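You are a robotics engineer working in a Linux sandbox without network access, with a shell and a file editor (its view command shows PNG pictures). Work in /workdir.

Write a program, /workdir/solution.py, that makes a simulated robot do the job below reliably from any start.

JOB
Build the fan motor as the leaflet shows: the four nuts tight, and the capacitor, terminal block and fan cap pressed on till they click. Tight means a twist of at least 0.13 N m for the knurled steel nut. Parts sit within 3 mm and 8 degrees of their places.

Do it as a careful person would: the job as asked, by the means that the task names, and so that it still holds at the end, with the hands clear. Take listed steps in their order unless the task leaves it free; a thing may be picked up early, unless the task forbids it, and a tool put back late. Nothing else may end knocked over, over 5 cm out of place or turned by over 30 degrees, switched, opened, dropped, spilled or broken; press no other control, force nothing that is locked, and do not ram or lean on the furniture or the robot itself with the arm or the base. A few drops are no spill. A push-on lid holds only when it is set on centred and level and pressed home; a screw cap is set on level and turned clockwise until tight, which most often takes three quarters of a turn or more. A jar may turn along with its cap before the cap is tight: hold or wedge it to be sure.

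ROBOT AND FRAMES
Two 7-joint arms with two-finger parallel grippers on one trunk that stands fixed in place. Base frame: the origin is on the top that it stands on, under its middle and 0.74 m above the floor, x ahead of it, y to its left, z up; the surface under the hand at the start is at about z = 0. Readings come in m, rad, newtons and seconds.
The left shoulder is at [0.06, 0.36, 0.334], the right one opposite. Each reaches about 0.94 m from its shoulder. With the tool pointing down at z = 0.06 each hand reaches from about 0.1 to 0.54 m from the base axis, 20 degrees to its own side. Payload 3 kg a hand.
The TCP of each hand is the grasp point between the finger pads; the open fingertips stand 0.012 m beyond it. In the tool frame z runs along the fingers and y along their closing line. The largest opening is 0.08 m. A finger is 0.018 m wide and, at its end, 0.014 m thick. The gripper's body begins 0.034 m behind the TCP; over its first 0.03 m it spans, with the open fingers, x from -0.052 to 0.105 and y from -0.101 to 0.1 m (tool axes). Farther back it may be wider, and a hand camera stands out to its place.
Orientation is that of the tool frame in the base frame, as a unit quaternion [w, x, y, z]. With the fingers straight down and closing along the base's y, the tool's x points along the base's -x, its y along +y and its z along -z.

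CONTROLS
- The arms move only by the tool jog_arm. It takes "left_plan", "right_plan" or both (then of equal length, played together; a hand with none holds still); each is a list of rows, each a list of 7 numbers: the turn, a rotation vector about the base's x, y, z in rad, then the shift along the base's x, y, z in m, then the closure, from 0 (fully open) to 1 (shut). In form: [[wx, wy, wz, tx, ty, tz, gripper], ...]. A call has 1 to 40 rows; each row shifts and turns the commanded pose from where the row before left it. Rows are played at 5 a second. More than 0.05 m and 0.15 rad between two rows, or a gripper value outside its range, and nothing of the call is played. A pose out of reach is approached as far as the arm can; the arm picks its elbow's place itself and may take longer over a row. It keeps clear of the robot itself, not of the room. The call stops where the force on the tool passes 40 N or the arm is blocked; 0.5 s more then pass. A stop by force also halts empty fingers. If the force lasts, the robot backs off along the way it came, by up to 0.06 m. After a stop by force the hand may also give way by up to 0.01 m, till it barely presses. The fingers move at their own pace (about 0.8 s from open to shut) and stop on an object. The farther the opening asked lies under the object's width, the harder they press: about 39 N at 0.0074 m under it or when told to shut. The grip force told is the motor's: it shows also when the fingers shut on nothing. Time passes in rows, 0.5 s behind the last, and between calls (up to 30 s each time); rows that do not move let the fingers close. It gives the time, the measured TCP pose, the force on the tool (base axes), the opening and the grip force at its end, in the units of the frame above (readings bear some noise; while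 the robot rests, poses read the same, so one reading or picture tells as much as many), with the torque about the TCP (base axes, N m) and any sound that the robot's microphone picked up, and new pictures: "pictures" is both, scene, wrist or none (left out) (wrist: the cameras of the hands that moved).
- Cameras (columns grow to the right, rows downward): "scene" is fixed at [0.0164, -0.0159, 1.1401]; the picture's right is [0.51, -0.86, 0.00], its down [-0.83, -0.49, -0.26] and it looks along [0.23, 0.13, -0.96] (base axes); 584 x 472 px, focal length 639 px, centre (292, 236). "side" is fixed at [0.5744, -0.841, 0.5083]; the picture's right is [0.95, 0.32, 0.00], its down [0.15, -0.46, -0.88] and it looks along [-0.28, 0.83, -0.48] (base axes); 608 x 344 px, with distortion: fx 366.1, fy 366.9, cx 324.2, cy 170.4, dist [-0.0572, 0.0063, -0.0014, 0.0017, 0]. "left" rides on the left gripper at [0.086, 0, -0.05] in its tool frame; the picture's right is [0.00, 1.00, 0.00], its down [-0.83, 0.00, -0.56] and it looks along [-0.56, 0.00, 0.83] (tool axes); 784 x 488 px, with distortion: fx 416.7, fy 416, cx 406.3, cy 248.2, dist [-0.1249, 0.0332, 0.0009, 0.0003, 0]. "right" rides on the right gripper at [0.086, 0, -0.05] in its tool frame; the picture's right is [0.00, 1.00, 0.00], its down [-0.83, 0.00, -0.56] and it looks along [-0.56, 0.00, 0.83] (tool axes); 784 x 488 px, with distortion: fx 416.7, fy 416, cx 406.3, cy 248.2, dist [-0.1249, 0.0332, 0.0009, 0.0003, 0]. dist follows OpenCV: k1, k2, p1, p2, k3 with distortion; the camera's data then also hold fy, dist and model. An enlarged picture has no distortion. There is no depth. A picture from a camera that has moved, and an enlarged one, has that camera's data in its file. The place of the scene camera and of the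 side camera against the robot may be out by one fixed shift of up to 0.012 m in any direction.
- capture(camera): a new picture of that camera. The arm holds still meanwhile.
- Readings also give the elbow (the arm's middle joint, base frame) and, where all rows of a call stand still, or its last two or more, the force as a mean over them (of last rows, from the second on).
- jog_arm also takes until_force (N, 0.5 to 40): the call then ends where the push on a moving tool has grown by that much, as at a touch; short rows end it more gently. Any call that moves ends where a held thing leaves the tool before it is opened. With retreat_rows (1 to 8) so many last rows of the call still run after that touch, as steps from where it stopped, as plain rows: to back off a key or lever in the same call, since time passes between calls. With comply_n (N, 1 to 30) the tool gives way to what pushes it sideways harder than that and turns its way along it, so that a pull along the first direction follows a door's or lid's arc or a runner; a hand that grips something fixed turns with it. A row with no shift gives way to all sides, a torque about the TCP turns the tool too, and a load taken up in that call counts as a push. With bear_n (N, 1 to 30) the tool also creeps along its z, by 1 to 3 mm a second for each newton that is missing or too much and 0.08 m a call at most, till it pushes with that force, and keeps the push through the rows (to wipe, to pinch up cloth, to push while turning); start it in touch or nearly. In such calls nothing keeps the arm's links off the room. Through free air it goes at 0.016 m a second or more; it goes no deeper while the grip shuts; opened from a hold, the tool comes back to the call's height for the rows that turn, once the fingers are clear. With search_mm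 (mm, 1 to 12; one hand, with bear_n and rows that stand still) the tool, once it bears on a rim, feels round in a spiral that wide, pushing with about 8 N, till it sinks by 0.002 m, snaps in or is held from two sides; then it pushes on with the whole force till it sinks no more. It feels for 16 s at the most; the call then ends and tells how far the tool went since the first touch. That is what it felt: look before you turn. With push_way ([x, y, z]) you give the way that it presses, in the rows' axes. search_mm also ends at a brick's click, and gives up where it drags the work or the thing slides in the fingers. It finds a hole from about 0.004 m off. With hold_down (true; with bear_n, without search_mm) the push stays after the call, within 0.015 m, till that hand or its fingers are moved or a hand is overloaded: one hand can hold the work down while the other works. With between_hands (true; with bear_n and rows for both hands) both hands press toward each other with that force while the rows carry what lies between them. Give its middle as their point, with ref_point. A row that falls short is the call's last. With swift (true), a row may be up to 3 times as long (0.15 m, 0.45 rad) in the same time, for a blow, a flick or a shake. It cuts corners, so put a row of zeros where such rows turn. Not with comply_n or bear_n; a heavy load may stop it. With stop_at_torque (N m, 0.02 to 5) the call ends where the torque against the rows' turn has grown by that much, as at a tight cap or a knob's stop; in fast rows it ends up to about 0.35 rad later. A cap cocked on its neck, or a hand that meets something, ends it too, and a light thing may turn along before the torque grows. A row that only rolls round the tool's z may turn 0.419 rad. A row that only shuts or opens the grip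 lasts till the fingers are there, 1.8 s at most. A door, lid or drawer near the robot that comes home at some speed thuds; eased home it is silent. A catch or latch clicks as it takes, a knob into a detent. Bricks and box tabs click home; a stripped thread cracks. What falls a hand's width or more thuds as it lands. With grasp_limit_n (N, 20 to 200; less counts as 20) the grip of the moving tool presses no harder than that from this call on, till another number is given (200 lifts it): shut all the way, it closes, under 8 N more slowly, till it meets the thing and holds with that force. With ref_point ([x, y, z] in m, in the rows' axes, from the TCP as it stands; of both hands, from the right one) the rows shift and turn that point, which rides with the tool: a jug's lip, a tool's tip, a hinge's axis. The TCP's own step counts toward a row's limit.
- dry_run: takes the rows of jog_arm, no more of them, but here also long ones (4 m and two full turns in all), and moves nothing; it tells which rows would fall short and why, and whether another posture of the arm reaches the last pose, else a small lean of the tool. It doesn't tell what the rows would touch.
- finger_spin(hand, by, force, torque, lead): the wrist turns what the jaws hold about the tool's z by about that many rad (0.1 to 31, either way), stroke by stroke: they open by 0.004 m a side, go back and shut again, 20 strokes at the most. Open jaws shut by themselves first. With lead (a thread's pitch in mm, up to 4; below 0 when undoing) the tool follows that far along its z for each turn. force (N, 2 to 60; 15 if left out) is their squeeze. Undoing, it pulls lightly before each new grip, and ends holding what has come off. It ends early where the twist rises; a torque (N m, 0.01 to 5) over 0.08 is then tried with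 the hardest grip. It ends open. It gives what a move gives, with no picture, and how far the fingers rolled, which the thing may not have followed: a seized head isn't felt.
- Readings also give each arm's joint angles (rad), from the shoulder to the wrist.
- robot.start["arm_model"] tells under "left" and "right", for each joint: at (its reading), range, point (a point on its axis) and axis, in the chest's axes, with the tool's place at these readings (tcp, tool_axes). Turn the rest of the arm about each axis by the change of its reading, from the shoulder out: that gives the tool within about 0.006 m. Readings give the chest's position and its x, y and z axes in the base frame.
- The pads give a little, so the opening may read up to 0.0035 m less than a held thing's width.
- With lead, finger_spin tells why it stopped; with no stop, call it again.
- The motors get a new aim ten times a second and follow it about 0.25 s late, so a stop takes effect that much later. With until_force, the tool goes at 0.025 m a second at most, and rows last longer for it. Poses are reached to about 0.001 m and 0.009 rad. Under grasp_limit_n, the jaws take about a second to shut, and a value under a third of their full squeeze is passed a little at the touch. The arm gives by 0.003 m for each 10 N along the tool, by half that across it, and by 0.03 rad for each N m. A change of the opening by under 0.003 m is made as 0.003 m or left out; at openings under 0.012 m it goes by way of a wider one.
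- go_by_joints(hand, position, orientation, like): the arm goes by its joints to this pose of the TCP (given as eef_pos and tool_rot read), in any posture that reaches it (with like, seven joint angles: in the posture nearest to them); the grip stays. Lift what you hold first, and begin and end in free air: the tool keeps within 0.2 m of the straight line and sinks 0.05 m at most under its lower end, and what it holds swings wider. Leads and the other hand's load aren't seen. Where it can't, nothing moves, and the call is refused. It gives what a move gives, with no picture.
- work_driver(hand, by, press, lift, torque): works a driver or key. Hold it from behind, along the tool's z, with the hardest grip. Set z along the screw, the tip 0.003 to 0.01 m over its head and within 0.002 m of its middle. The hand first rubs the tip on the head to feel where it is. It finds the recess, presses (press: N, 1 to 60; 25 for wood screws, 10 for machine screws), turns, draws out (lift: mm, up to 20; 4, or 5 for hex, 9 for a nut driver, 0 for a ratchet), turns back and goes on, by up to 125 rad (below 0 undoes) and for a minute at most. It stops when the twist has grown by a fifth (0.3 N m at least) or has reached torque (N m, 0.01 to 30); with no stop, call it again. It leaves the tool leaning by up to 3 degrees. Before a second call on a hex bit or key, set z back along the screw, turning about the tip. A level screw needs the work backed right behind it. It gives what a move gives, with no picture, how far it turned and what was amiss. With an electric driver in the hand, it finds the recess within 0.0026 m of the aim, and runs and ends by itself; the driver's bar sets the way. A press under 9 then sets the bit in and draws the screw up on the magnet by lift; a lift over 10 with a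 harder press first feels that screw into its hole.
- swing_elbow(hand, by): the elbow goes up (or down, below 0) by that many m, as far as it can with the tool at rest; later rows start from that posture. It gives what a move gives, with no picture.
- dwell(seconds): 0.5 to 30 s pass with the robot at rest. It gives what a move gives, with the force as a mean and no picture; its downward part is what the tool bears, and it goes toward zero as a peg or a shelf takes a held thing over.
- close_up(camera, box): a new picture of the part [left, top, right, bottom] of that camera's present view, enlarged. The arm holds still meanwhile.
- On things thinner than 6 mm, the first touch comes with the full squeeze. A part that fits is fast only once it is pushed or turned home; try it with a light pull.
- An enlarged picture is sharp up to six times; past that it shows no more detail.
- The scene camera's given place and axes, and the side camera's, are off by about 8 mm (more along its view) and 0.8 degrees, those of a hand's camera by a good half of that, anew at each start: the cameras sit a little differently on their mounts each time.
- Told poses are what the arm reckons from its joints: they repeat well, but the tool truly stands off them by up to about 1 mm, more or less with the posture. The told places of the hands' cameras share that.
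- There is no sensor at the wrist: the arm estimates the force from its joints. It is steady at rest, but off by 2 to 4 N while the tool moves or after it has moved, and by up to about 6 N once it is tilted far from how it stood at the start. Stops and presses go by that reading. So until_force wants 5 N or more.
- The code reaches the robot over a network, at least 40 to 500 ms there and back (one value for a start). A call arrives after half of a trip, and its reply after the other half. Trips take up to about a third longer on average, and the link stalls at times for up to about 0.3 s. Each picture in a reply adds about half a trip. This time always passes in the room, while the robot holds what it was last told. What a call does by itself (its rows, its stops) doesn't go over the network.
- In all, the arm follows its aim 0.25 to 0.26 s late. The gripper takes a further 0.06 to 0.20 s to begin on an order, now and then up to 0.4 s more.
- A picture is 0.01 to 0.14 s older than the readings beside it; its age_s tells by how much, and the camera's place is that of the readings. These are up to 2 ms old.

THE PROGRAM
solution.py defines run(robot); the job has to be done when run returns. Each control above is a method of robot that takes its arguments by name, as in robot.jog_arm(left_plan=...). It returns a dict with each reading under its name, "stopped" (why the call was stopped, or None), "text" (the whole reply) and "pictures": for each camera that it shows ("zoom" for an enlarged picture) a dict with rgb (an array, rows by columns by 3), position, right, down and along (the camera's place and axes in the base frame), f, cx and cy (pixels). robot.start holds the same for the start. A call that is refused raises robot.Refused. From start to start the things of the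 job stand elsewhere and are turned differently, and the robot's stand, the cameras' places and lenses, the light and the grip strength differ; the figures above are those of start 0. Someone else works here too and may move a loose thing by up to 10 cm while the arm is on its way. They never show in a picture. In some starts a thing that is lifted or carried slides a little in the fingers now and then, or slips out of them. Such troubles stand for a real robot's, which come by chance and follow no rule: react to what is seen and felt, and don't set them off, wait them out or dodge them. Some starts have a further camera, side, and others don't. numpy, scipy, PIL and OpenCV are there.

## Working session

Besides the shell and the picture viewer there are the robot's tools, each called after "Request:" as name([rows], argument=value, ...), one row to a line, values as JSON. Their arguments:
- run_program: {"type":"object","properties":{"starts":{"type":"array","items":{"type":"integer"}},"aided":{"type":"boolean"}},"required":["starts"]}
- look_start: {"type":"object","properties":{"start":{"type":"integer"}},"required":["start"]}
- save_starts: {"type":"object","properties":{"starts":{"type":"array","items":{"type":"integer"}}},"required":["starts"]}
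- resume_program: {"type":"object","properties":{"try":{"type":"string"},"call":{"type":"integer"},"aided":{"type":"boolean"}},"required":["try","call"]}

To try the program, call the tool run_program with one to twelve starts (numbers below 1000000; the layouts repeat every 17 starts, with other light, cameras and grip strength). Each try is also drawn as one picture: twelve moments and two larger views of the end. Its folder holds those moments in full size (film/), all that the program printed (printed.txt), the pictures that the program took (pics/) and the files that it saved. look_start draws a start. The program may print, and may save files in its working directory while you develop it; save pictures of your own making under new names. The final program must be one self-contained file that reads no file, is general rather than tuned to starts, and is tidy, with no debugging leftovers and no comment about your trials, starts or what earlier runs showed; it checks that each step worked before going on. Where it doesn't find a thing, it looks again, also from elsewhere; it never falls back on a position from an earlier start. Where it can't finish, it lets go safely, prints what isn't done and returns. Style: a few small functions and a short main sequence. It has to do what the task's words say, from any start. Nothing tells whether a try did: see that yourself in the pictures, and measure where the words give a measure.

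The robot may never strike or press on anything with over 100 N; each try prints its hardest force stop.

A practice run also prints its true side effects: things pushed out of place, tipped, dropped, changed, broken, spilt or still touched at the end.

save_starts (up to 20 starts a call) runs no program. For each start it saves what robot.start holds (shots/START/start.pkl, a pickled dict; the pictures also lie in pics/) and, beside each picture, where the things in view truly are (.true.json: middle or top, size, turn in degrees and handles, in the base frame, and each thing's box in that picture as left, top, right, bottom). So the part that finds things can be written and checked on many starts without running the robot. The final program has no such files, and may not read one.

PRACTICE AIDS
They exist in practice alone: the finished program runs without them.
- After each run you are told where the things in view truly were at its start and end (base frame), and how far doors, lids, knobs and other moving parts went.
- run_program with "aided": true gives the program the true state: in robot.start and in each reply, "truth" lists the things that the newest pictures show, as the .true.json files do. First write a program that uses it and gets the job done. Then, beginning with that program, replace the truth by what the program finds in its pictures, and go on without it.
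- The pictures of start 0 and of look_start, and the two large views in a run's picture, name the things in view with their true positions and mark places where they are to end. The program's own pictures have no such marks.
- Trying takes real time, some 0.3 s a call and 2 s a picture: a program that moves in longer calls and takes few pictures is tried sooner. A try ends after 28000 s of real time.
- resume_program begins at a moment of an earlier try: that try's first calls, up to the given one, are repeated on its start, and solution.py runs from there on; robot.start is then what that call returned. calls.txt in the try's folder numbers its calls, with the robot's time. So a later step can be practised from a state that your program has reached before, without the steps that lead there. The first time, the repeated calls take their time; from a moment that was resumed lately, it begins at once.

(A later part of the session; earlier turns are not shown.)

View /workdir/tmp/m.png

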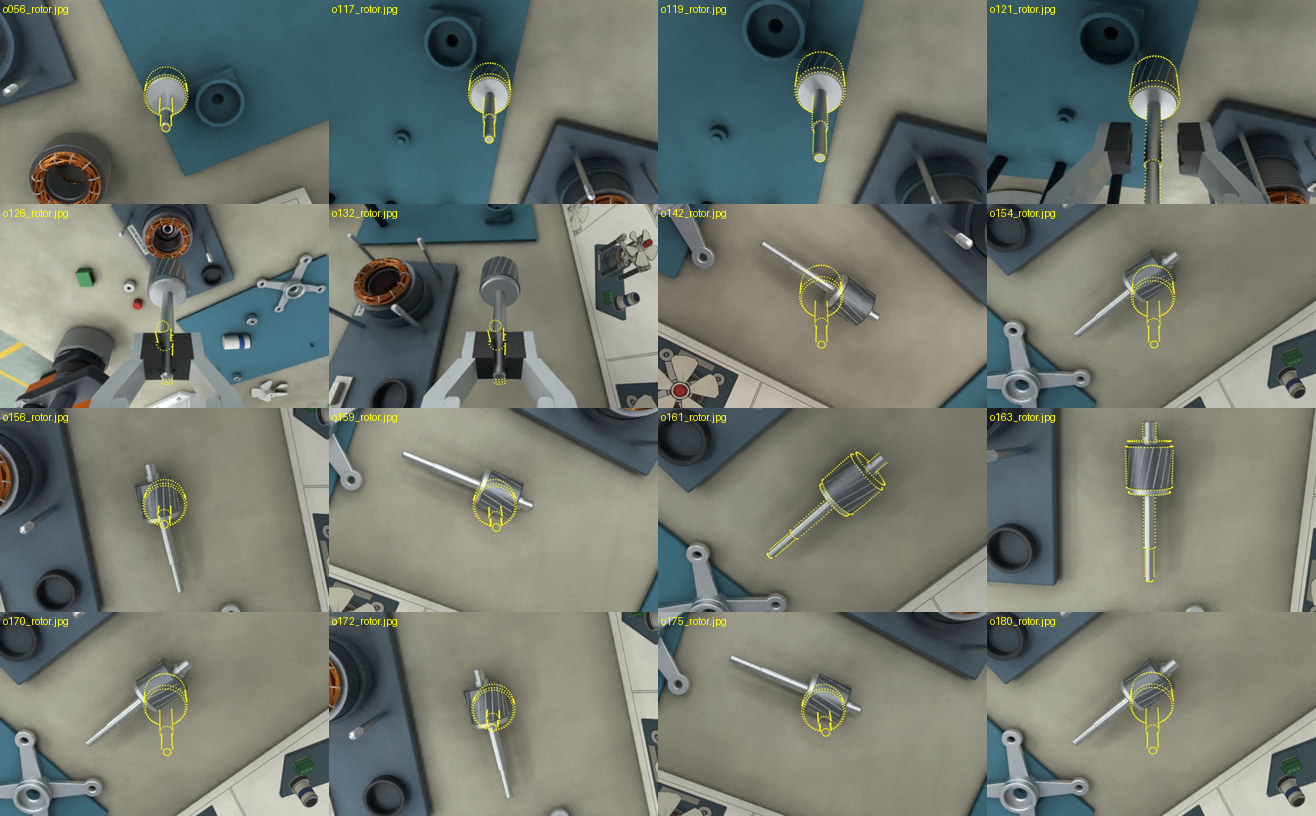

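```bash
cd /workdir; wc -l src/*.py; cat src/a_geo.py src/b_solid.py src/c_arm.py
```

```text
  151 src/a_geo.py
  126 src/b_solid.py
  231 src/c_arm.py
  220 src/d_see.py
  108 src/e_parts.py
  150 src/f_cell.py
  238 src/g_find.py
  559 src/h_work.py
 1783 total
"""Builds the fan motor with two arms and their hand cameras. Lengths are in mm, poses are 4 x 4 matrices."""
import heapq
import itertools
from dataclasses import dataclass, replace

import cv2
import numpy as np
from scipy.spatial import cKDTree
from scipy.spatial.distance import cdist
from scipy.spatial.transform import Rotation

inv = np.linalg.inv
norm = np.linalg.norm
UP = np.array([0.0, 0.0, 1.0])


class Trouble(Exception):
    """A step did not go as planned."""


class OutOfReach(Trouble):
    """An arm has no free way to a pose."""


# ---------------------------------------------------------------- poses

def pose(place=(0, 0, 0), turn=(0, 0, 0)):
    matrix = np.eye(4)
    matrix[:3, :3] = Rotation.from_rotvec(turn).as_matrix()
    matrix[:3, 3] = place
    return matrix


def shift(x=0.0, y=0.0, z=0.0):
    return pose((x, y, z))


def spin(x=0.0, y=0.0, z=0.0):
    return pose(turn=(x, y, z))


def apply(matrix, points):
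    return np.asarray(points) @ matrix[:3, :3].T + matrix[:3, 3]


def turn_of(matrix):
    return Rotation.from_matrix(matrix[:3, :3]).as_rotvec()


def apart(first, second, unit):
    """The angle between two poses plus their distance in the given unit."""
    return norm(turn_of(first @ inv(second))) + norm((first - second)[:3, 3]) / unit


def wrap(angle):
    return (angle + np.pi) % (2 * np.pi) - np.pi


def yaws(count, first=0.0):
    return [spin(z=first + 2 * np.pi * k / count) for k in range(count)]


def about(point, turn):
    return shift(*point) @ turn @ shift(*-point)


def swing(way, goal):
    """The shortest turn that takes one direction to another."""
    axis = np.cross(way, goal)
    return pose(turn=axis * np.arctan2(norm(axis), np.dot(way, goal)) / (norm(axis) + 1e-12))


def level(frame, z):
    return shift(*frame[:2, 3], z) @ spin(z=np.arctan2(frame[1, 0], frame[0, 0]))


DOWN = spin(y=np.pi)

# ---------------------------------------------------------------- arm kinematics

SHOULDER = {"left": np.array([60, 360, 334.0]), "right": np.array([60, -360, 334.0])}
SENSE = {"left": np.array([-1, 1, -1, 1, -1, 1, -1]), "right": np.ones(7)}
LIMITS = np.array([[-2.86, -1.72, -2.86, 0.11, -2.86, -0.57, -3.64], [2.86, 1.72, 2.86, 3.03, 2.86, 3.12, 2.07]])
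LINKS = np.array([[0, 0, 0], [0, 0, 0], [0, 0, 316], [82.5, 0, 0], [-82.5, 0, 384], [0, 0, 0], [-88, 0, 207]])


def turns(axis, angles):
    return Rotation.from_rotvec(np.outer(angles, np.eye(3)[axis])).as_matrix()


def link_frames(side, joints):
    """Origin and axes of each link for many postures; the last link is the tool."""
    angles = np.atleast_2d(joints) * SENSE[side]
    place, axes, frames = SHOULDER[side], np.eye(3), []
    for i, link in enumerate(LINKS):
        place = place + axes @ link + np.zeros((len(angles), 3))
        axes = axes @ turns(1 if i % 2 else 2, angles[:, i])
        frames.append((place, axes))
    return frames


def limit_margin(joints):
    return np.minimum(joints - LIMITS[0], LIMITS[1] - joints).min(axis=-1)


def postures(side, tool, step=0.04):
    """All postures that reach a tool pose, sampled along the last joint."""
    q7 = np.tile(np.arange(*LIMITS[:, 6], step), 2) * SENSE[side][6]
    branch = np.repeat([1, -1], len(q7) // 2)
    wrist_axes = tool[:3, :3] @ turns(2, -q7)
    back = np.einsum("nji,nj->ni", wrist_axes, SHOULDER[side] - tool[:3, 3] + wrist_axes @ LINKS[6])
    upper, lower = np.hypot(82.5, 316), np.hypot(82.5, 384)
    with np.errstate(invalid="ignore"):
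        q4 = np.arccos(((back ** 2).sum(1) - upper ** 2 - lower ** 2) / (2 * upper * lower))
        q4 += np.arctan2(82.5, 316) + np.arctan2(82.5, 384)
        across = 82.5 - 82.5 * np.cos(q4) + 316 * np.sin(q4)
        along = -384 - 82.5 * np.sin(q4) - 316 * np.cos(q4)
        q6 = np.arctan2(-back[:, 0], back[:, 2]) + branch * np.arccos(along / np.hypot(back[:, 0], back[:, 2]))
    q6 = wrap(q6 - 1.3) + 1.3
    q5 = np.arctan2(-back[:, 1] / across, (np.cos(q6) * back[:, 0] + np.sin(q6) * back[:, 2]) / across)
    tail, wrist_axes = np.c_[q4, q5, q6, q7][np.isfinite(q5)], wrist_axes[np.isfinite(q5)]
    if not len(tail):
        return np.zeros((0, 7))
    r = wrist_axes @ turns(1, -tail[:, 2]) @ turns(2, -tail[:, 1]) @ turns(1, -tail[:, 0])
    found = [np.c_[np.arctan2(s * r[:, 1, 2], s * r[:, 0, 2]), s * np.arccos(r[:, 2, 2].clip(-1, 1)),
                   np.arctan2(s * r[:, 2, 1], -s * r[:, 2, 0]), tail] for s in (1, -1)]
    joints = np.vstack(found) * SENSE[side]
    return joints[limit_margin(joints) > 0]


def follow(side, joints, tool):
    """The postures that many postures turn into when the tool is jogged to a nearby pose."""
    for _ in range(4):
        frames = link_frames(side, joints)
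        tip, axes = frames[-1]
        hinges = [turned[:, :, 1 if i % 2 else 2] * SENSE[side][i] for i, (_, turned) in enumerate(frames)]
        rates = np.stack([np.c_[np.cross(hinge, tip - place) / 300, hinge]
                          for hinge, (place, _) in zip(hinges, frames)], axis=-1)
        twist = Rotation.from_matrix(tool[:3, :3] @ axes.transpose(0, 2, 1)).as_rotvec()
        error = np.c_[(tool[:3, 3] - tip) / 300, twist]
        joints = joints + (np.linalg.pinv(rates, 1e-3) @ error[..., None])[..., 0]
    return joints, norm(error, axis=1) < 0.003


def between(start, goal, pace, turn_pace=0.12):
    """Evenly spaced poses after start up to goal."""
    step, turn = goal[:3, 3] - start[:3, 3], turn_of(goal @ inv(start))
    count = int(max(1, np.ceil(norm(step) / pace), np.ceil(norm(turn) / turn_pace)))
    origin = shift(*-start[:3, 3]) @ start
    return [pose(start[:3, 3] + step * k / count, turn * k / count) @ origin for k in range(1, count + 1)]


# ---------------------------------------------------------------- solids

def spaced(low, high, step):
    return np.linspace(low, high, int(np.ceil((high - low) / step)) + 1)


def slab(start, way, low, high):
    """The stretch of start + t * way that lies between low and high."""
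    with np.errstate(divide="ignore", invalid="ignore"):
        first, second = (low - start) / way, (high - start) / way
    return np.fmin(first, second), np.fmax(first, second)


class Box:
    def __init__(self, x, y, z):
        self.low, self.high = np.array([x, y, z], float).T
        self.corners = np.array(list(itertools.product(x, y, z)), float)

    def cloud(self, step):
        grid = np.stack(np.meshgrid(*[spaced(*ends, step) for ends in zip(self.low, self.high)]), -1).reshape(-1, 3)
        return grid[((grid == self.low) | (grid == self.high)).any(axis=1)]

    def gap(self, points):
        beyond = np.maximum(self.low - points, points - self.high)
        return norm(np.maximum(beyond, 0), axis=-1) + np.minimum(beyond.max(axis=-1), 0)

    def hides(self, points, eye):
        enter, leave = slab(points, eye - points, self.low + 0.3, self.high - 0.3)
        return np.maximum(enter.max(axis=1), 0) < np.minimum(leave.min(axis=1), 1)


class Tube:
    def __init__(self, z, outer, inner=0.0, at=(0, 0)):
        self.z, self.outer, self.inner, self.at = z, outer, inner, np.array(at, float)

    def cloud(self, step):
        rims = [(self.outer, z) for z in spaced(*self.z, step)]
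        rims += [(r, z) for r in spaced(self.inner, self.outer, step)[:-1] for z in self.z]
        return np.array([(*self.at + r * np.array([np.cos(a), np.sin(a)]), z) for r, z in rims
                         for a in spaced(0, 2 * np.pi, min(1.0, step / max(r, 1)))[1:]])

    def hides(self, points, eye):
        start, way = points[:, :2] - self.at, (eye - points)[:, :2]
        enter, leave = slab(points[:, 2], eye[2] - points[:, 2], self.z[0] + 0.3, self.z[1] - 0.3)
        square = (way ** 2).sum(axis=1) + 1e-9
        nearest = -(start * way).sum(axis=1) / square
        half = np.sqrt(np.maximum(nearest ** 2 - ((start ** 2).sum(axis=1) - (self.outer - 0.3) ** 2) / square, 0))
        enter, leave = np.maximum(enter, nearest - half).clip(0, 1), np.minimum(leave, nearest + half).clip(0, 1)
        widest = np.maximum(*[norm(start + t[:, None] * way, axis=1) for t in (enter, leave)])
        return (enter < leave) & (widest > (self.inner + 0.3 if self.inner else -1))


def cloud_of(solids, step):
    return np.vstack([solid.cloud(step) for solid in solids])


def fingers(opening):
    """The fingers in the tool frame."""
    spans = [((-9, 9), 14.2, (-3, 12)), ((-10, 10), 20, (-11, -3)), ((-10.5, 10.5), 26, (-34, -11))]
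    return [Box(x, sorted([s * opening / 2, s * (opening / 2 + thick)]), z) for x, thick, z in spans for s in (1, -1)]


HAND = [Box((-22, 22), (-102, 102), (-50, -34)), Box((-26, 26), (-104, 104), (-72, -50)),
        Box((-32, 32), (-104, 104), (-127, -72)), Box((-52, -20), (-17, 17), (-82, -44)),
        Box((67, 92), (-13, 13), (-84, -47)), Box((92, 106), (-13, 13), (-84, -53)), Box((20, 70), (-6, 6), (-100, -65))]

# Balls that cover the arm: link, place in that link (of the right arm; the left one is its mirror image), radius.
BALLS = np.array(
    [(0, 0, 0, z, 62) for z in (-170, -110)] + [(0, 0, y, 0, 60) for y in (-75, 0, 75)]
    + [(1, 0, 0, z, 62) for z in (110, 180, 250)] + [(3, 0, y, 0, 58) for y in (-58, 0, 58)]
    + [(3, -82, 0, z, 58) for z in (70, 160)]
    + [(4, 0, 50, -180, 44), (4, 0, 85, -120, 34), (4, 0, 92, -65, 36), (4, 0, 80, 0, 52), (4, 0, 5, 0, 54)]
    + [(5, -88, 0, z, 50) for z in (-32, 15, 65)]
    + [(6, 0, y, -66, 40) for y in (-72, -36, 0, 36, 72)]
    + [(6, 90, 0, -64, 21), (6, 58, 0, -80, 24), (6, -32, 0, -48, 34)]
    + [(6, 0, y, -8, 22) for y in (-42, 0, 42)], float)
RADII, ELBOW_BALL, TRUNK_BALLS, ARM_BALLS = BALLS[:, 4], 9, slice(0, 5), slice(5, 21)
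BULKY_BALLS, MOVING_BALLS, WRIST_BALLS = slice(5, -3), slice(5, None), slice(14, None)


def ball_places(side, joints):
    origins, axes = (np.stack(each, axis=1)[:, BALLS[:, 0].astype(int)] for each in zip(*link_frames(side, joints)))
    return origins + np.einsum("nbij,bj->nbi", axes, BALLS[:, 1:4] * [1, SENSE[side][0], 1])


def own_gaps(places):
    """How far an arm's wrist and hand keep from its own trunk."""
    spans = norm(places[:, WRIST_BALLS, None] - places[:, None, TRUNK_BALLS], axis=-1)
    return (spans - RADII[WRIST_BALLS, None] - RADII[TRUNK_BALLS]).min(axis=(1, 2))


def arm_gaps(places, other_places):
    """How far an arm keeps from the other one."""
    spans = cdist(places.reshape(-1, 3), other_places).reshape(len(places), len(BALLS), len(BALLS))
    return (spans - (RADII[:, None] + RADII)).min(axis=(1, 2))


def column_gaps(places):
    """How far an arm keeps from the room that the robot keeps free round the columns under its shoulders."""
    x, y, z = np.moveaxis(places[:, BULKY_BALLS], -1, 0)
    beside = np.hypot(x - x.clip(-5, 52), abs(y) - 360) - 92
    return (np.hypot(beside.clip(0), (z - 140).clip(0)) - RADII[BULKY_BALLS]).min(axis=1)


def room_round(leaflet):
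    """The leaflet with the cloth beside it, and the walls, the cabinet, the shelf and the sill that stand round it."""
    x, left, right = leaflet[0, 3], leaflet[1, 3] + 610, leaflet[1, 3] - 660
    walls = [Box((x + 180, x + 180), (right - 300, left), (0, 800)), Box((-400, x + 180), (left, left), (0, 800)),
             Box((-400, x - 200), (right - 300, right), (0, 800)), Box((x - 60, x + 180), (right, left), (585, 620)),
             Box((x + 10, x + 180), (right, left), (555, 555)),
             Box((-400, x - 90), (max(left - 90, 445), left), (435, 480))]
    board = np.array([(0.58 * z - 8, y, z) for z in spaced(0, 280, 7) for y in spaced(-218, 218, 7)])
    cloth = Box((0, 180), (-520, -240), (0, 140)).cloud(8)
    return np.vstack([cloud_of(walls, 25), apply(level(leaflet, 0), np.vstack([board, cloth]))])


def room_cloud(leaflet=None):
    """The robot's stand and the room; while the leaflet is not found, all that may be in the way."""
    stand = [Tube((0, 60), 58), Box((-82, 85), (-32, 32), (88, 117))]
    stand += [Tube((z, z + 100), 28, at=(-0.16 * (z - 60), 0)) for z in range(60, 800, 100)]
    stand += [Tube((0, 140), 92, at=(x, y)) for x in (52, -5) for y in (360, -360)]
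    leaflets = [shift(470, -120), shift(470, 0), shift(470, 120), shift(520, 120)] if leaflet is None else [leaflet]
    return np.vstack([cloud_of(stand, 8), *map(room_round, leaflets)])



# ---------------------------------------------------------------- moving the arms

FULL_OPENING = 80
JOINT_WEIGHTS = np.array([1, 1, 1, 1, 1.8, 1, 0.4])
MOUNT = shift(86, 0, -50) @ spin(y=np.radians(-34)) @ spin(z=np.pi / 2)


class Arm:
    """One arm with its gripper and its camera."""

    def __init__(self, cell, side, reply):
        self.cell, self.side = cell, side
        self.opening, self.load, self.heard = FULL_OPENING, None, ""
        self.path, self.aimed, self.shunned = None, None, []
        self.take_readings(reply)
        self.lens, self.parked = reply["pictures"][side], ball_places(side, self.joints)[0]
        mount = inv(self.tool) @ camera_pose(self.lens)
        self.told_mount = MOUNT if abs(mount - MOUNT).max() < 2 else mount
        self.mount_error, self.calibrated = np.eye(4), False

    def take_readings(self, reply):
        place, turn, self.joints, gap = (np.array(reply[f"{self.side}_{name}"], float)
                                         for name in ("eef_pos", "tool_rot", "joint angles", "finger_gap"))
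        self.tool, self.gap = pose(1000 * place, Rotation.from_quat(np.roll(turn, -1)).as_rotvec()), 1000 * gap

    def command(self, control, **arguments):
        reply = getattr(self.cell.robot, control)(**arguments)
        self.take_readings(reply)
        self.heard += str(reply.get("heard", ""))
        if self.load and self.gap < 3:
            self.cell.lose(self.unload())
            raise Trouble("a part slipped out of the fingers")
        return reply

    def unload(self):
        part, self.load = self.load, None
        part.frame, part.in_hand = self.tool @ part.in_hand, None
        return part

    @property
    def other(self):
        return next(arm for arm in self.cell.arms if arm is not self)

    def jog(self, steps, **options):
        """Plays (turn, shift) steps and tells why the call was stopped, if it was."""
        rows = [[*map(float, turn), *map(float, np.divide(step, 1000)), 1 - self.opening / FULL_OPENING]
                for turn, step in steps]
        return self.command("jog_arm", **{f"{self.side}_plan": rows}, **options)["stopped"]

    def stay(self, rows=1, **options):
        return self.jog([((0, 0, 0), (0, 0, 0))] * rows, **options)

    def slide(self, *goals, pace, **options):
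        """Moves straight from pose to pose, pace mm a row."""
        tools = [self.tool]
        for goal in goals:
            tools += between(tools[-1], goal, pace)
        steps = [(turn_of(b @ inv(a)), b[:3, 3] - a[:3, 3]) for a, b in zip(tools, tools[1:])]
        for first in range(0, len(steps), 40):
            stopped = self.jog(steps[first:first + 40], **options)
            if stopped:
                return stopped
        return None

    def distance(self, goal):
        return norm(self.tool[:3, 3] - goal[:3, 3])

    def move(self, *goals, pace=30):
        """Moves straight from pose to pose through free air."""
        for poses in (goals, goals[-1:]):
            stopped = self.slide(*poses, pace=pace)
            if stopped and (self.load or "left the tool" not in stopped):
                raise Trouble(stopped)
            if self.distance(goals[-1]) < 4:
                return
        raise Trouble(f"the {self.side} hand fell short")

    def grip(self, opening, **options):
        self.opening = float(np.clip(opening, 0, FULL_OPENING))
        self.stay(**options)

    def body_gap(self, places):
        """How far the arm's balls keep from the robot itself."""
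        return np.min([arm_gaps(places, self.other.parked) - 8, own_gaps(places), column_gaps(places)], axis=0)

    def clearance(self, joints, obstacles, whole_hand):
        """How far postures keep from the obstacles, from the table and from the robot itself."""
        places, moving = ball_places(self.side, joints), MOVING_BALLS if whole_hand else ARM_BALLS
        gaps = [(obstacles.query(places[:, moving], distance_upper_bound=90)[0] - RADII[moving]).min(axis=1),
                (places[:, moving, 2] - RADII[moving]).min(axis=1) - 6, self.body_gap(places) - 8 * whole_hand]
        if whole_hand and self.load:
            tip, axes = link_frames(self.side, joints)[-1]
            load = tip[:, None] + apply(self.load.in_hand, self.load.shape.hull) @ axes.transpose(0, 2, 1)
            gaps += [obstacles.query(load, distance_upper_bound=30)[0].min(axis=1), load[..., 2].min(axis=1)]
        return np.min(gaps, axis=0)

    def way_is_free(self, start, goal, obstacles):
        joints = np.linspace(start, goal, int(abs(goal - start).max() / 0.06) + 3)
        heights = link_frames(self.side, joints)[-1][0][:, 2]
        if heights.min() < min(heights[0], heights[-1], 180) - 20:
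            return False
        gaps = self.clearance(joints, obstacles, True)
        return bool(gaps.min() >= min(25, gaps[0] - 2, gaps[-1] - 2))

    def vias(self, goal, obstacles):
        """Free postures scattered round the way to the goal, half of them drawn towards an upright one."""
        random, upright = np.random.default_rng(len(self.shunned)), np.array([-0.2, 0, 2.55, 0, 0.8])
        vias = self.joints + random.uniform(-0.1, 1.1, (1600, 1)) * (goal - self.joints)
        vias[::2, 1:6] += random.uniform(0.4, 1, (800, 1)) * (upright - vias[::2, 1:6])
        vias += random.normal(size=(1600, 7)) * random.uniform(0.05, 0.6, (1600, 1))
        vias = vias[(limit_margin(vias) > 0.1) & (link_frames(self.side, vias)[-1][0][:, 2] > 150)]
        gaps = self.clearance(vias, obstacles, True)
        costs = norm(vias - self.joints, axis=1) + norm(vias - goal, axis=1) + np.maximum(30 - gaps, 0) / 8
        return vias[gaps > 14][costs[gaps > 14][:300].argsort()]

    def route(self, goal, obstacles):
        """Postures that lead to the goal by straight lines of the joints; trees of ways grow from both ends."""
        if self.way_is_free(self.joints, goal, obstacles):
            return [goal]
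        trees = [[self.joints]], [[goal]]
        for via in self.vias(goal, obstacles):
            for tree in trees:
                near = tree[:1] + sorted(tree[1:], key=lambda way: norm(way[-1] - via))[:2]
                tree += itertools.islice((way + [via] for way in near if self.way_is_free(way[-1], via, obstacles)), 1)
            forth, back = trees[0][-1], trees[1][-1]
            if forth[-1] is back[-1]:
                return forth[1:] + back[-2::-1]
        return None

    def travel(self, start, goal):
        """Goes from posture to posture in hops that are short enough to be taken straight."""
        length, tool = norm((goal - start) * JOINT_WEIGHTS), np.eye(4)
        (tool[:3, 3],), (tool[:3, :3],) = link_frames(self.side, goal)[-1]
        if length < 1.3:
            try:
                stopped = self.command("go_by_joints", hand=self.side, position=(tool[:3, 3] / 1000).tolist(),
                                       orientation=np.roll(Rotation.from_matrix(tool[:3, :3]).as_quat(), 1).tolist(),
                                       like=goal.tolist())["stopped"]
                if stopped:
                    raise Trouble(stopped)
                return
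            except self.cell.robot.Refused:
                if length < 0.2:
                    return self.move(tool)
        self.travel(start, (start + goal) / 2)
        self.travel((start + goal) / 2, goal)

    def strain(self, joints, obstacles):
        """Low for an upright, relaxed posture that keeps well away from the robot itself; endless for a barred one."""
        places, margin = ball_places(self.side, joints), limit_margin(joints)
        strain = (0.5 * abs(joints[:, 2]) + 0.5 * abs(joints[:, 4]) + (660 - places[:, ELBOW_BALL, 2]) / 500
                  + 4 * np.maximum(0.3 - margin, 0) + np.maximum(30 - self.body_gap(places), 0) ** 2 / 60)
        return np.where((margin > 0.03) & (self.clearance(joints, obstacles, False) > 6), strain, np.inf)

    def postures_at(self, tool, obstacles):
        """A choice of postures that reach a tool pose, most of them easy ones, and their strain."""
        joints = postures(self.side, tool)
        strain = self.strain(joints, obstacles) if len(joints) else np.zeros(0)
        ranks = strain.argsort()[:np.isfinite(strain).sum()]
        chosen = np.r_[ranks[:20:2], ranks[20::len(ranks) // 20 + 1]]
        return joints[chosen], strain[chosen]

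    def trace(self, joints, strain, path, obstacles):
        """Of some postures those that can be jogged along a path, as they are at its end, and their greatest strain."""
        for tool in [tool for a, b in zip(path, path[1:]) for tool in between(a, b, 40, 0.3)]:
            if len(joints):
                joints, reached = follow(self.side, joints, tool)
                strain = np.maximum(strain, self.strain(joints, obstacles))
                joints, strain = (each[reached & np.isfinite(strain)] for each in (joints, strain))
        return joints, strain

    def effort(self, joints, obstacles):
        """The cost of going to postures; those round which something has gone amiss are shunned."""
        amiss = sum(2 * np.exp(-3 * norm((joints - other) * JOINT_WEIGHTS, axis=1) ** 2) for other in self.shunned)
        free = (limit_margin(joints) > 0.09) & (self.clearance(joints, obstacles, True) > 10)
        return np.where(free, 0.1 * norm(joints - self.joints, axis=1) + amiss, np.inf)

    def plans(self, choices, obstacles, limit=40):
        """From (cost, path) choices, yields the (cost, path, first posture) that the arm can carry out, best first.

        The paths are traced from their ends, where the arm has the least room, and a leg at a time.
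        """
        traced, queue = {}, sorted((cost, k, len(path), None) for k, (cost, path) in enumerate(choices))
        while queue and queue[0][0] < limit:
            bound, k, legs, posture = heapq.heappop(queue)
            cost, path = choices[k]
            if not legs:
                yield bound, path, posture
                continue
            tool, later = path[legs - 1], path[legs:legs + 1]
            if id(tool) not in traced:
                traced[id(tool)] = (self.trace(*traced[id(later[0])], later + [tool], obstacles) if later
                                    else self.postures_at(tool, obstacles))
            joints, strain = traced[id(tool)]
            if len(joints):
                costs = cost + strain + (self.effort(joints, obstacles) if legs == 1 else 0)
                heapq.heappush(queue, (costs.min(), k, legs - 1, joints[costs.argmin()]))

    def least_cost(self, choices, obstacles, limit=40):
        return next(self.plans(choices, obstacles, limit), [np.inf])[0]

    def reach(self, choices):
        """Goes to the first pose of the best path that can be had, and returns that path."""
        obstacles = cKDTree(self.cell.obstacles())
        for _ in range(4):
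            for _, path, self.aimed in itertools.islice(self.plans(choices, obstacles), 1):
                route = self.route(self.aimed, obstacles)
                if route:
                    self.path = None
                    for start, goal in zip([self.joints, *route], route):
                        self.travel(start, goal)
                    self.path = path
                    return path
                self.shunned.append(self.aimed)
        raise OutOfReach(f"out of the {self.side} arm's reach")

    def rest(self):
        """Makes room for the other arm."""
        outward = -SENSE[self.side][0]
        choices = [(2 * (0.9 - bearing) + out / 200, [shift(*SHOULDER[self.side][:2]) @ spin(z=outward * bearing)
                                                      @ shift(out, 0, 250) @ DOWN])
                   for bearing in spaced(-0.15, 0.9, 0.15) for out in (310, 390)]
        self.reach(choices)
        self.parked = ball_places(self.side, self.joints)[0]


def camera_pose(data):
    axes = np.c_[data["right"], data["down"], data["along"]]
    return pose(np.array(data["position"]) * 1000, Rotation.from_matrix(axes).as_rotvec())
```

```bash
cd /workdir; cat src/d_see.py src/e_parts.py
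```

```text
# ---------------------------------------------------------------- seeing

def ring(radius, z, at=(0, 0)):
    """Points along a level circle, each with its direction."""
    a = spaced(0, 2 * np.pi, np.clip(1.5 / radius, 0.13, 0.4))[1:]
    return np.c_[at[0] + radius * np.cos(a), at[1] + radius * np.sin(a), z + 0 * a, -np.sin(a), np.cos(a), 0 * a]


def line(start, end):
    way = np.subtract(end, start)
    share = np.linspace(0.1, 0.9, int(np.clip(norm(way) / 1.5, 3, 14)))[:, None]
    return np.c_[start + share * way, 0 * share + way / norm(way)]


def polygon(corners):
    return np.vstack([line(a, b) for a, b in zip(corners, np.roll(corners, -1, axis=0))])


def rectangle(x, y, z):
    return polygon([(x[0], y[0], z), (x[1], y[0], z), (x[1], y[1], z), (x[0], y[1], z)])


def carried(matrix, edges):
    return np.c_[apply(matrix, edges[:, :3]), edges[:, 3:] @ matrix[:3, :3].T]


class Shape:
    """A thing's solids, its sharp edges, and the round solids whose outlines show."""

    def __init__(self, solids, edges, barrels=(), sweep=()):
        self.solids, self.edges, self.barrels, self.own = solids, np.vstack(edges), barrels, [solids]
        self.body = cloud_of(solids, 4)
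        self.cloud, self.hull = cloud_of([*solids, *sweep], 4), cloud_of([*solids, *sweep], 25)
        self.height = self.cloud[:, 2].max()
        self.middle = np.array([0, 0, self.height / 2])
        self.radius = norm(self.cloud - self.middle, axis=1).max()

    def edges_from(self, eye):
        edges = [self.edges]
        for barrel in self.barrels:
            way = eye[:2] - barrel.at
            for side in (1, -1) * int(norm(way) > 1.5 * barrel.outer):
                a = np.arctan2(way[1], way[0]) + side * np.arccos(barrel.outer / norm(way))
                edges.append(line(*[(*barrel.at + barrel.outer * np.array([np.cos(a), np.sin(a)]), z) for z in barrel.z]))
        edges = np.vstack(edges)
        return edges[~hidden(self.solids, edges[:, :3], eye)]


class Assembly:
    """The shape of the base together with the parts that are built onto it."""

    def __init__(self, base, parts):
        self.members = [(inv(base.frame) @ part.frame, part.shape) for part in parts]
        self.own, self.middle, self.radius = [part.shape.solids for part in parts], base.shape.middle, base.shape.radius

    def edges_from(self, eye):
        edges = np.vstack([carried(frame, shape.edges_from(apply(inv(frame), eye))) for frame, shape in self.members])
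        for frame, shape in self.members:
            edges = edges[~hidden(shape.solids, apply(inv(frame), edges[:, :3]), apply(inv(frame), eye))]
        return edges


def hidden(solids, points, eye):
    return np.any([solid.hides(points, eye) for solid in solids], axis=0)


class Picture:
    """An undistorted picture; screens are the (pose, solids) of what may stand in the way."""

    def __init__(self, data, arm, screens):
        self.rgb = cv2.GaussianBlur(data["rgb"].astype(np.float32), (0, 0), 0.7)
        self.focal, self.centre = data["f"], np.array([data["cx"], data["cy"]])
        self.size = np.array(self.rgb.shape[1::-1])
        self.told, self.arm, self.screens, self.fields = camera_pose(data), arm, screens, {}

    @property
    def camera(self):
        return self.told @ self.arm.mount_error

    def project(self, in_camera):
        return in_camera[:, :2] / in_camera[:, 2:] * self.focal + self.centre

    def pixels(self, points):
        return self.project(apply(inv(self.camera), np.atleast_2d(points)))

    def shows(self, pixels, border=3):
        return ((pixels > border) & (pixels < self.size - 1 - border)).all(axis=-1)

    def faces(self, point, border=10):
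        ahead = apply(inv(self.camera), point)[2] > 60
        return ahead and self.shows(self.pixels(point), border)[0]

    def place(self, pixel, z):
        """The point at height z that a pixel shows."""
        eye, way = self.camera[:3, 3], self.camera[:3, :3] @ [*(pixel - self.centre) / self.focal, 1]
        return eye + way * (z - eye[2]) / way[2]

    def unscreened(self, points, own=()):
        eye = self.camera[:3, 3]
        free = np.ones(len(points), bool)
        for frame, solids in self.screens:
            if solids not in own:
                free &= ~hidden(solids, apply(inv(frame), points), apply(inv(frame), eye))
        return free

    def clear_share(self, shape, frame):
        """The share of a shape that is in the picture and not behind other things."""
        points = apply(frame, shape.cloud[::3])
        return np.mean(self.unscreened(points, shape.own) & self.shows(self.pixels(points)))

    def outline(self, shape, frame):
        """The visible edge points of a shape, their pixels and the edges' normals there."""
        edges = shape.edges_from(apply(inv(frame), self.camera[:3, 3]))
        placed = carried(frame, edges)
        pixels = self.pixels(placed[:, :3])
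        along = self.pixels(placed[:, :3] + 0.1 * placed[:, 3:]) - pixels
        normals = along[:, ::-1] * [1, -1] / (norm(along, axis=1, keepdims=True) + 1e-9)
        keep = self.unscreened(placed[:, :3], shape.own)
        return edges[keep, :3], pixels[keep], normals[keep]

    def sample(self, pixels):
        pixels = pixels.astype(np.float32)
        return cv2.remap(self.rgb, pixels[..., 0], pixels[..., 1], cv2.INTER_CUBIC, borderMode=cv2.BORDER_REPLICATE)

    def field(self, shrink):
        """The edges of the shrunken picture as vectors of length up to 1 at twice their normals' angle."""
        if shrink not in self.fields:
            small = cv2.GaussianBlur(self.rgb, (0, 0), 0.6 * shrink)[::shrink, ::shrink]
            down, right = np.gradient(small, axis=(0, 1))
            xx, yy, xy = (right ** 2).sum(axis=2), (down ** 2).sum(axis=2), (right * down).sum(axis=2)
            self.fields[shrink] = np.dstack([xx - yy, 2 * xy]) / (xx + yy + 25)[..., None]
        return self.fields[shrink]

    def match(self, shape, frame, reach):
        """How well a shape's outline fits when it is shifted across the view by up to reach, and where it fits best."""
        middle = apply(inv(self.camera) @ frame, shape.middle)
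        _, pixels, normals = self.outline(shape, frame)
        if len(pixels) < 12 or middle[2] < 40:
            return 0.0, frame
        scale = self.focal / middle[2]
        shrink = int(max(1, round(scale * np.clip(shape.radius / 40, 0.3, 1.2))))
        pixels, span = np.round(pixels / shrink).astype(int), int(np.ceil(reach * scale / shrink))
        corner, field = pixels.min(axis=0), self.field(shrink)
        size = pixels.max(axis=0) - corner + 1
        if size.max() > 2 * max(field.shape):
            return 0.0, frame
        pattern = np.zeros((*size[::-1], 2), np.float32)
        np.add.at(pattern, tuple((pixels - corner).T[::-1]), np.c_[normals ** 2 @ [1, -1], 2 * normals.prod(axis=1)])
        window = cv2.warpAffine(field, np.c_[np.eye(2), span - corner], tuple(map(int, size + 2 * span)), flags=0)
        scores = cv2.GaussianBlur(cv2.matchTemplate(window, pattern, cv2.TM_CCORR), (0, 0), 0.5) / len(pixels)
        step = (np.array(np.unravel_index(scores.argmax(), scores.shape)[::-1]) - span) * shrink / scale
        return float(scores.max()), shift(*self.camera[:3, :2] @ step) @ frame

    def nearest_edges(self, pixels, normals, reach):
        """For each pixel the best edge within reach along its normal, and how far to trust that."""
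        offsets = spaced(-np.ceil(reach) - 1, np.ceil(reach) + 1, 0.5)
        across = pixels[:, None] + offsets[:, None] * normals[:, None]
        profile = sum(self.sample(across + k * (normals[:, ::-1] * [1, -1])[:, None]) for k in (-1.5, 0, 1.5)) / 3
        slope = norm(profile[:, 2:] - profile[:, :-2], axis=2)
        peaks = (slope[:, 1:-1] >= slope[:, 2:]) & (slope[:, 1:-1] > slope[:, :-2])
        merit = peaks * np.sqrt(slope[:, 1:-1]) * np.exp(-0.5 * (offsets[2:-2] / (0.6 * reach)) ** 2)
        best = merit.argmax(axis=1)
        before, peak, after = (slope[np.arange(len(best)), best + k] for k in range(3))
        offset = offsets[best + 2] + 0.25 * (before - after) / np.minimum(before - 2 * peak + after, -1e-6)
        trust = (merit.max(axis=1) > 0) * self.shows(pixels) * np.clip((peak - 2) / 8, 0, 1)
        return pixels + normals * np.where(trust > 0, offset, 0)[:, None], trust


def fit(shape, frame, pictures, doubt, reaches=(8, 5, 3, 2, 2), mount_doubt=None):
    """The pose at which a shape's edges lie best on those in the pictures, and the share found in the last picture.

    doubt tells how far the given pose may be out along and about its own axes (mm, rad). With mount_doubt, the
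    camera's mount is corrected too.
    """
    arm, middle = pictures[0].arm, shift(*shape.middle)
    scale, mount = np.r_[doubt, mount_doubt or ()], arm.mount_error

    def moved(x):
        x = x * scale
        if mount_doubt:
            arm.mount_error = mount @ pose(x[6:9], x[9:])
        return frame @ middle @ pose(x[:3], x[3:6]) @ inv(middle)

    def misses(x, matches):
        placed = moved(x)
        return np.concatenate([((picture.pixels(apply(placed, points)) - found) * normals).sum(axis=1)
                               for picture, points, normals, found, _ in matches])

    x = np.zeros(len(scale))
    for reach in reaches:
        placed = moved(x)
        outlines = [(picture, *picture.outline(shape, placed)) for picture in pictures]
        matches = [(picture, points, normals, *picture.nearest_edges(pixels, normals, reach))
                   for picture, points, pixels, normals in outlines if len(points)]
        if not matches or matches[-1][0] is not pictures[-1]:
            return frame, 0.0
        trust = np.concatenate([match[-1] for match in matches])
        miss = misses(x, matches)
        rates = np.stack([misses(x + step, matches) - miss for step in np.eye(len(x)) * 1e-3], axis=1) / 1e-3
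        step = np.zeros(len(x))
        for _ in range(5):
            weight = trust / (1 + ((miss + rates @ step) / (0.3 * reach)) ** 2) / reach ** 2
            step = -np.linalg.solve(rates.T * weight @ rates + np.eye(len(x)), rates.T @ (weight * miss) + x)
        x = x + step
    picture, _, _, found, trust = matches[-1]
    return moved(x), float(trust @ (abs(misses(x, matches[-1:])) < 1.5) / max(picture.shows(found).sum(), 30))


def locate(shape, frames, pictures, reach, doubt):
    """Searches the last picture round likely poses of a shape, and fits the first and the best finds to all pictures."""
    picture, starts, expected = pictures[-1], frames[:1], apply(frames[0], shape.middle)
    for _, frame in sorted((picture.match(shape, frame, reach) for frame in frames), key=lambda find: -find[0])[:3]:
        middle = apply(frame, shape.middle)
        at_height = picture.place(picture.pixels(middle)[0], expected[2])
        starts.append(shift(*at_height - middle) @ frame if doubt[2] < 1 else frame)
    scale = picture.focal / norm(expected - picture.camera[:3, 3])
    reaches = np.maximum(scale * np.array([1.2, 0.8, 0.5, 0.3, 0.2, 0.1]), 2)
    return max((fit(shape, start, pictures, doubt, reaches) for start in starts), key=lambda trial: trial[1])


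# ---------------------------------------------------------------- the parts

def rings(*sizes, at=(0, 0)):
    return np.vstack([ring(radius, z, at) for radius, z in sizes])


def repeated(edges, count):
    return np.vstack([carried(spin(z=2 * np.pi * k / count), edges) for k in range(count)])


def base_shape():
    studs = [Tube((12, 79), 2.5, at=stud) for stud in STUDS]
    solids = [Box((-89.6, 89.6), (-51.7, 51.7), (0, 11)), Tube((12, 32), 32.7, 29.1, AXIS), Tube((12, 28), 29, 26, AXIS),
              Tube((12, 22), 14.6, 11.8, AXIS), Tube((12, 23.6), 15.9, 13.6, SOCKET),
              Box((48, 76), (-36, -20), (12, 14.8)), Box((53.3, 70.7), (-30.8, -25.2), (15, 22))]
    edges = [rectangle((-89.6, 89.6), (-51.7, 51.7), 10.9), rectangle((-58, -12), (-48.9, -39.9), 12.2),
             rectangle((48, 76), (-36, -20), 14.8), rectangle((53.3, 70.7), (-30.8, -25.2), 22),
             rings((15.9, 23.6), (13.6, 23.6), at=SOCKET),
             rings((14.55, 21.9), (11.85, 21.9), (5.05, 16.8), (32.7, 31.9), (29.1, 31.9), at=AXIS)]
    return Shape(solids + studs + [Tube((79, 82), 1.5, at=stud) for stud in STUDS], edges, studs)


def shield_shape():
    ends = [(48.08, 0), (0, 48.08), (-48.08, 0), (0, -48.08)]
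    solids = [Tube((0, 11), 15, 5.4), Tube((11, 17), 14.9, 11.6), Box((-42, 42), (-5, 5), (0, 5)),
              Box((-5, 5), (-42, 42), (0, 5))] + [Tube((0, 5), 7.3, 3.3, end) for end in ends]
    arm = [line((14, 7.5, 5), (42, 4.9, 5)), line((14, -7.5, 5), (42, -4.9, 5)), rings((7.3, 4.9), (3.4, 4.9), at=ends[0])]
    return Shape(solids, [repeated(np.vstack(arm), 4), rings((14.8, 17), (11.8, 17), (5.4, 9.7))])


def fan_shape():
    corners = [(10.6, -4.8, 3.3), (38.2, -16.6, 3.3), (44.3, -11.9, 3.3), (45.8, 0, 6.8), (44.3, 11.9, 10.3),
               (38.2, 16.6, 10.3), (10.6, 4.8, 10.3)]
    blade = np.vstack([line(a, b) for a, b in zip(corners, corners[1:])])
    hub = Tube((0, 16), 11, 3.1)
    return Shape([hub], [repeated(blade, 5), rings((10.9, 15.9), (3.1, 16), (10.9, 0.1), (3.1, 0))], [hub],
                 sweep=[Tube((3, 11), 45, 11)])


def block_shape():
    x, y = (-13.2, 13.2), (-7.4, 7.4)
    edges = [rectangle(x, y, z) for z in (0, 9, 19.8)] + [line((a, b, 0), (a, b, 20)) for a in x for b in y]
    edges += [ring(2.4, 20, (a, 0)) for a in (-8, 0, 8)] + [rectangle((-9.2, 9.2), (-3.3, 3.3), 0)]
    return Shape([Box(x, y, (0, 19.9))], edges)


def leaflet_shape():
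    rows = [line((x, y, 0), (x, y + 100, 0)) for x in (0, 94) for y in (-200, -100, 0, 100)]
    columns = [line((x, y, 0), (x + 87, y, 0)) for x in (7, 94) for y in (-210, -40, 121, 210)]
    return Shape([Box((0, 300), (-210, 210), (-4, 0))], rows + columns + 2 * [rectangle((12, 79), (-180, -61), 0)])


def turned_shape(barrels, sizes, others=()):
    return Shape([*barrels, *others], [rings(*sizes)], barrels)


AXIS, SOCKET, HEADER, PITCH = (-35, 0), (62, 24), (62, -28), 0.8
STUDS = [(AXIS[0] + x, y) for x, y in ((-34, -34), (34, 34), (-34, 34), (34, -34))]
LEAFLET, PEG = leaflet_shape(), Tube((0, 22), 2.5).cloud(4)
STAND = turned_shape([], [(18.3, 24), (15.7, 24), (4.3, 9)], [Tube((0, 25), 18.3, 15.7), Tube((0, 6), 25)])
BEARING = turned_shape([Tube((0, 7), 11, 4.3)], [(r, z) for r in (4.7, 6.2, 9.4, 10.55) for z in (0, 7)])
STATOR = turned_shape([Tube((10, 36.4), 28.9, 15.9)],
                      [(28.8, 36.15), (15.9, 36.3), (28.8, 10.3), (15.1, 10.9), (25.4, 40.2), (17.1, 40.8)],
                      [Tube((0, 10), 24, 18.5), Tube((36.5, 46), 24, 18.5)])
ROTOR = turned_shape([Tube((14.2, 38.7), 14.7), Tube((42, 78.9), 3.9), Tube((78.9, 102), 3), Tube((0, 11), 3.9)],
                     [(13.45, 41.85), (14.7, 38.6), (14.65, 14.1), (3.87, 78.7), (2.1, 103), (13.4, 11)],
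                     [Tube((11, 41.75), 13.4), Tube((102, 103), 2)])
SLEEVE = turned_shape([Tube((0.6, 55.4), 6, 2.8)], [(6, 55.4), (2.7, 55.1), (6, 0.5), (2.7, 0.9)],
                      [Tube((0, 56), 5, 3.8)])
NUT = turned_shape([Tube((4.5, 12.3), 9, 3), Tube((0.5, 4), 5.5, 3.6)],
                   [(8.4, 13), (9, 12.3), (2.85, 12.5), (8.95, 4.45), (8.35, 3.95), (5.5, 0.5), (5, 0), (3.5, 0),
                    (2.8, 0.7)], [Tube((0, 13), 5, 3.6)])
CAP = turned_shape([Tube((0, 12), 8)], [(8, 11.9), (6, 13.9), (8, 8.3), (8, 0.2), (4, 0)], [Tube((12, 14), 6)])
CAPACITOR = turned_shape([Tube((1, 45), 12.5)], [(12.55, 25.6), (12.55, 35.6), (12.5, 0.6), (11.9, 45.7), (10.6, 48.7)],
                         [Tube((0, 49), 11)])
UPRIGHT, LYING, INVERTED = np.eye(4), spin(y=np.pi / 2), spin(y=np.pi)
ASLANT = [spin(y=tilt) for tilt in (0.7, 1.15, 2, 2.6)]


@dataclass(eq=False)
class Kind:
    shape: Shape
    tips: tuple                # the ways it can rest, the usual one first
    grip: float = 0            # height of the tool point when it is held upright
    count: int = 1
    symmetry: int = 0          # how often it looks the same in a turn; 0 if it is round
    facings: tuple = ()        # the ways the hand may face on it, unless any will do
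    tint: tuple = (0, 0)       # the shares of it that look red and green
    reversible: bool = False   # either end may go first; such parts are laid out on pegs


ANY_WAY = (UPRIGHT, LYING, INVERTED)
# In the order in which they are looked for: the hardest to mistake first.
KINDS = {
    "base": Kind(base_shape(), (UPRIGHT,), symmetry=1),
    "fan": Kind(fan_shape(), (UPRIGHT,), 23, symmetry=5),
    "shield": Kind(shield_shape(), (UPRIGHT,), 19, symmetry=4, facings=yaws(4, np.pi / 4)),
    "bearing": Kind(BEARING, (UPRIGHT, LYING), 15.5, count=2, tint=(0.35, 0), reversible=True),
    "stator": Kind(STATOR, (UPRIGHT, LYING), 38, tint=(0.25, 0)),
    "sleeve": Kind(SLEEVE, (UPRIGHT, LYING), 56, count=4, reversible=True),
    "stand": Kind(STAND, (UPRIGHT,)),
    "cap": Kind(CAP, ANY_WAY, 18, tint=(0.9, 0)),
    "block": Kind(block_shape(), (LYING @ spin(z=np.pi / 2), *ANY_WAY), 22, symmetry=2, facings=yaws(2), tint=(0, 0.9)),
    "nut": Kind(NUT, ANY_WAY, 17.5, count=4),
    "capacitor": Kind(CAPACITOR, (LYING, UPRIGHT, INVERTED), 46),
    "rotor": Kind(ROTOR, (UPRIGHT, LYING), 75),
}
```

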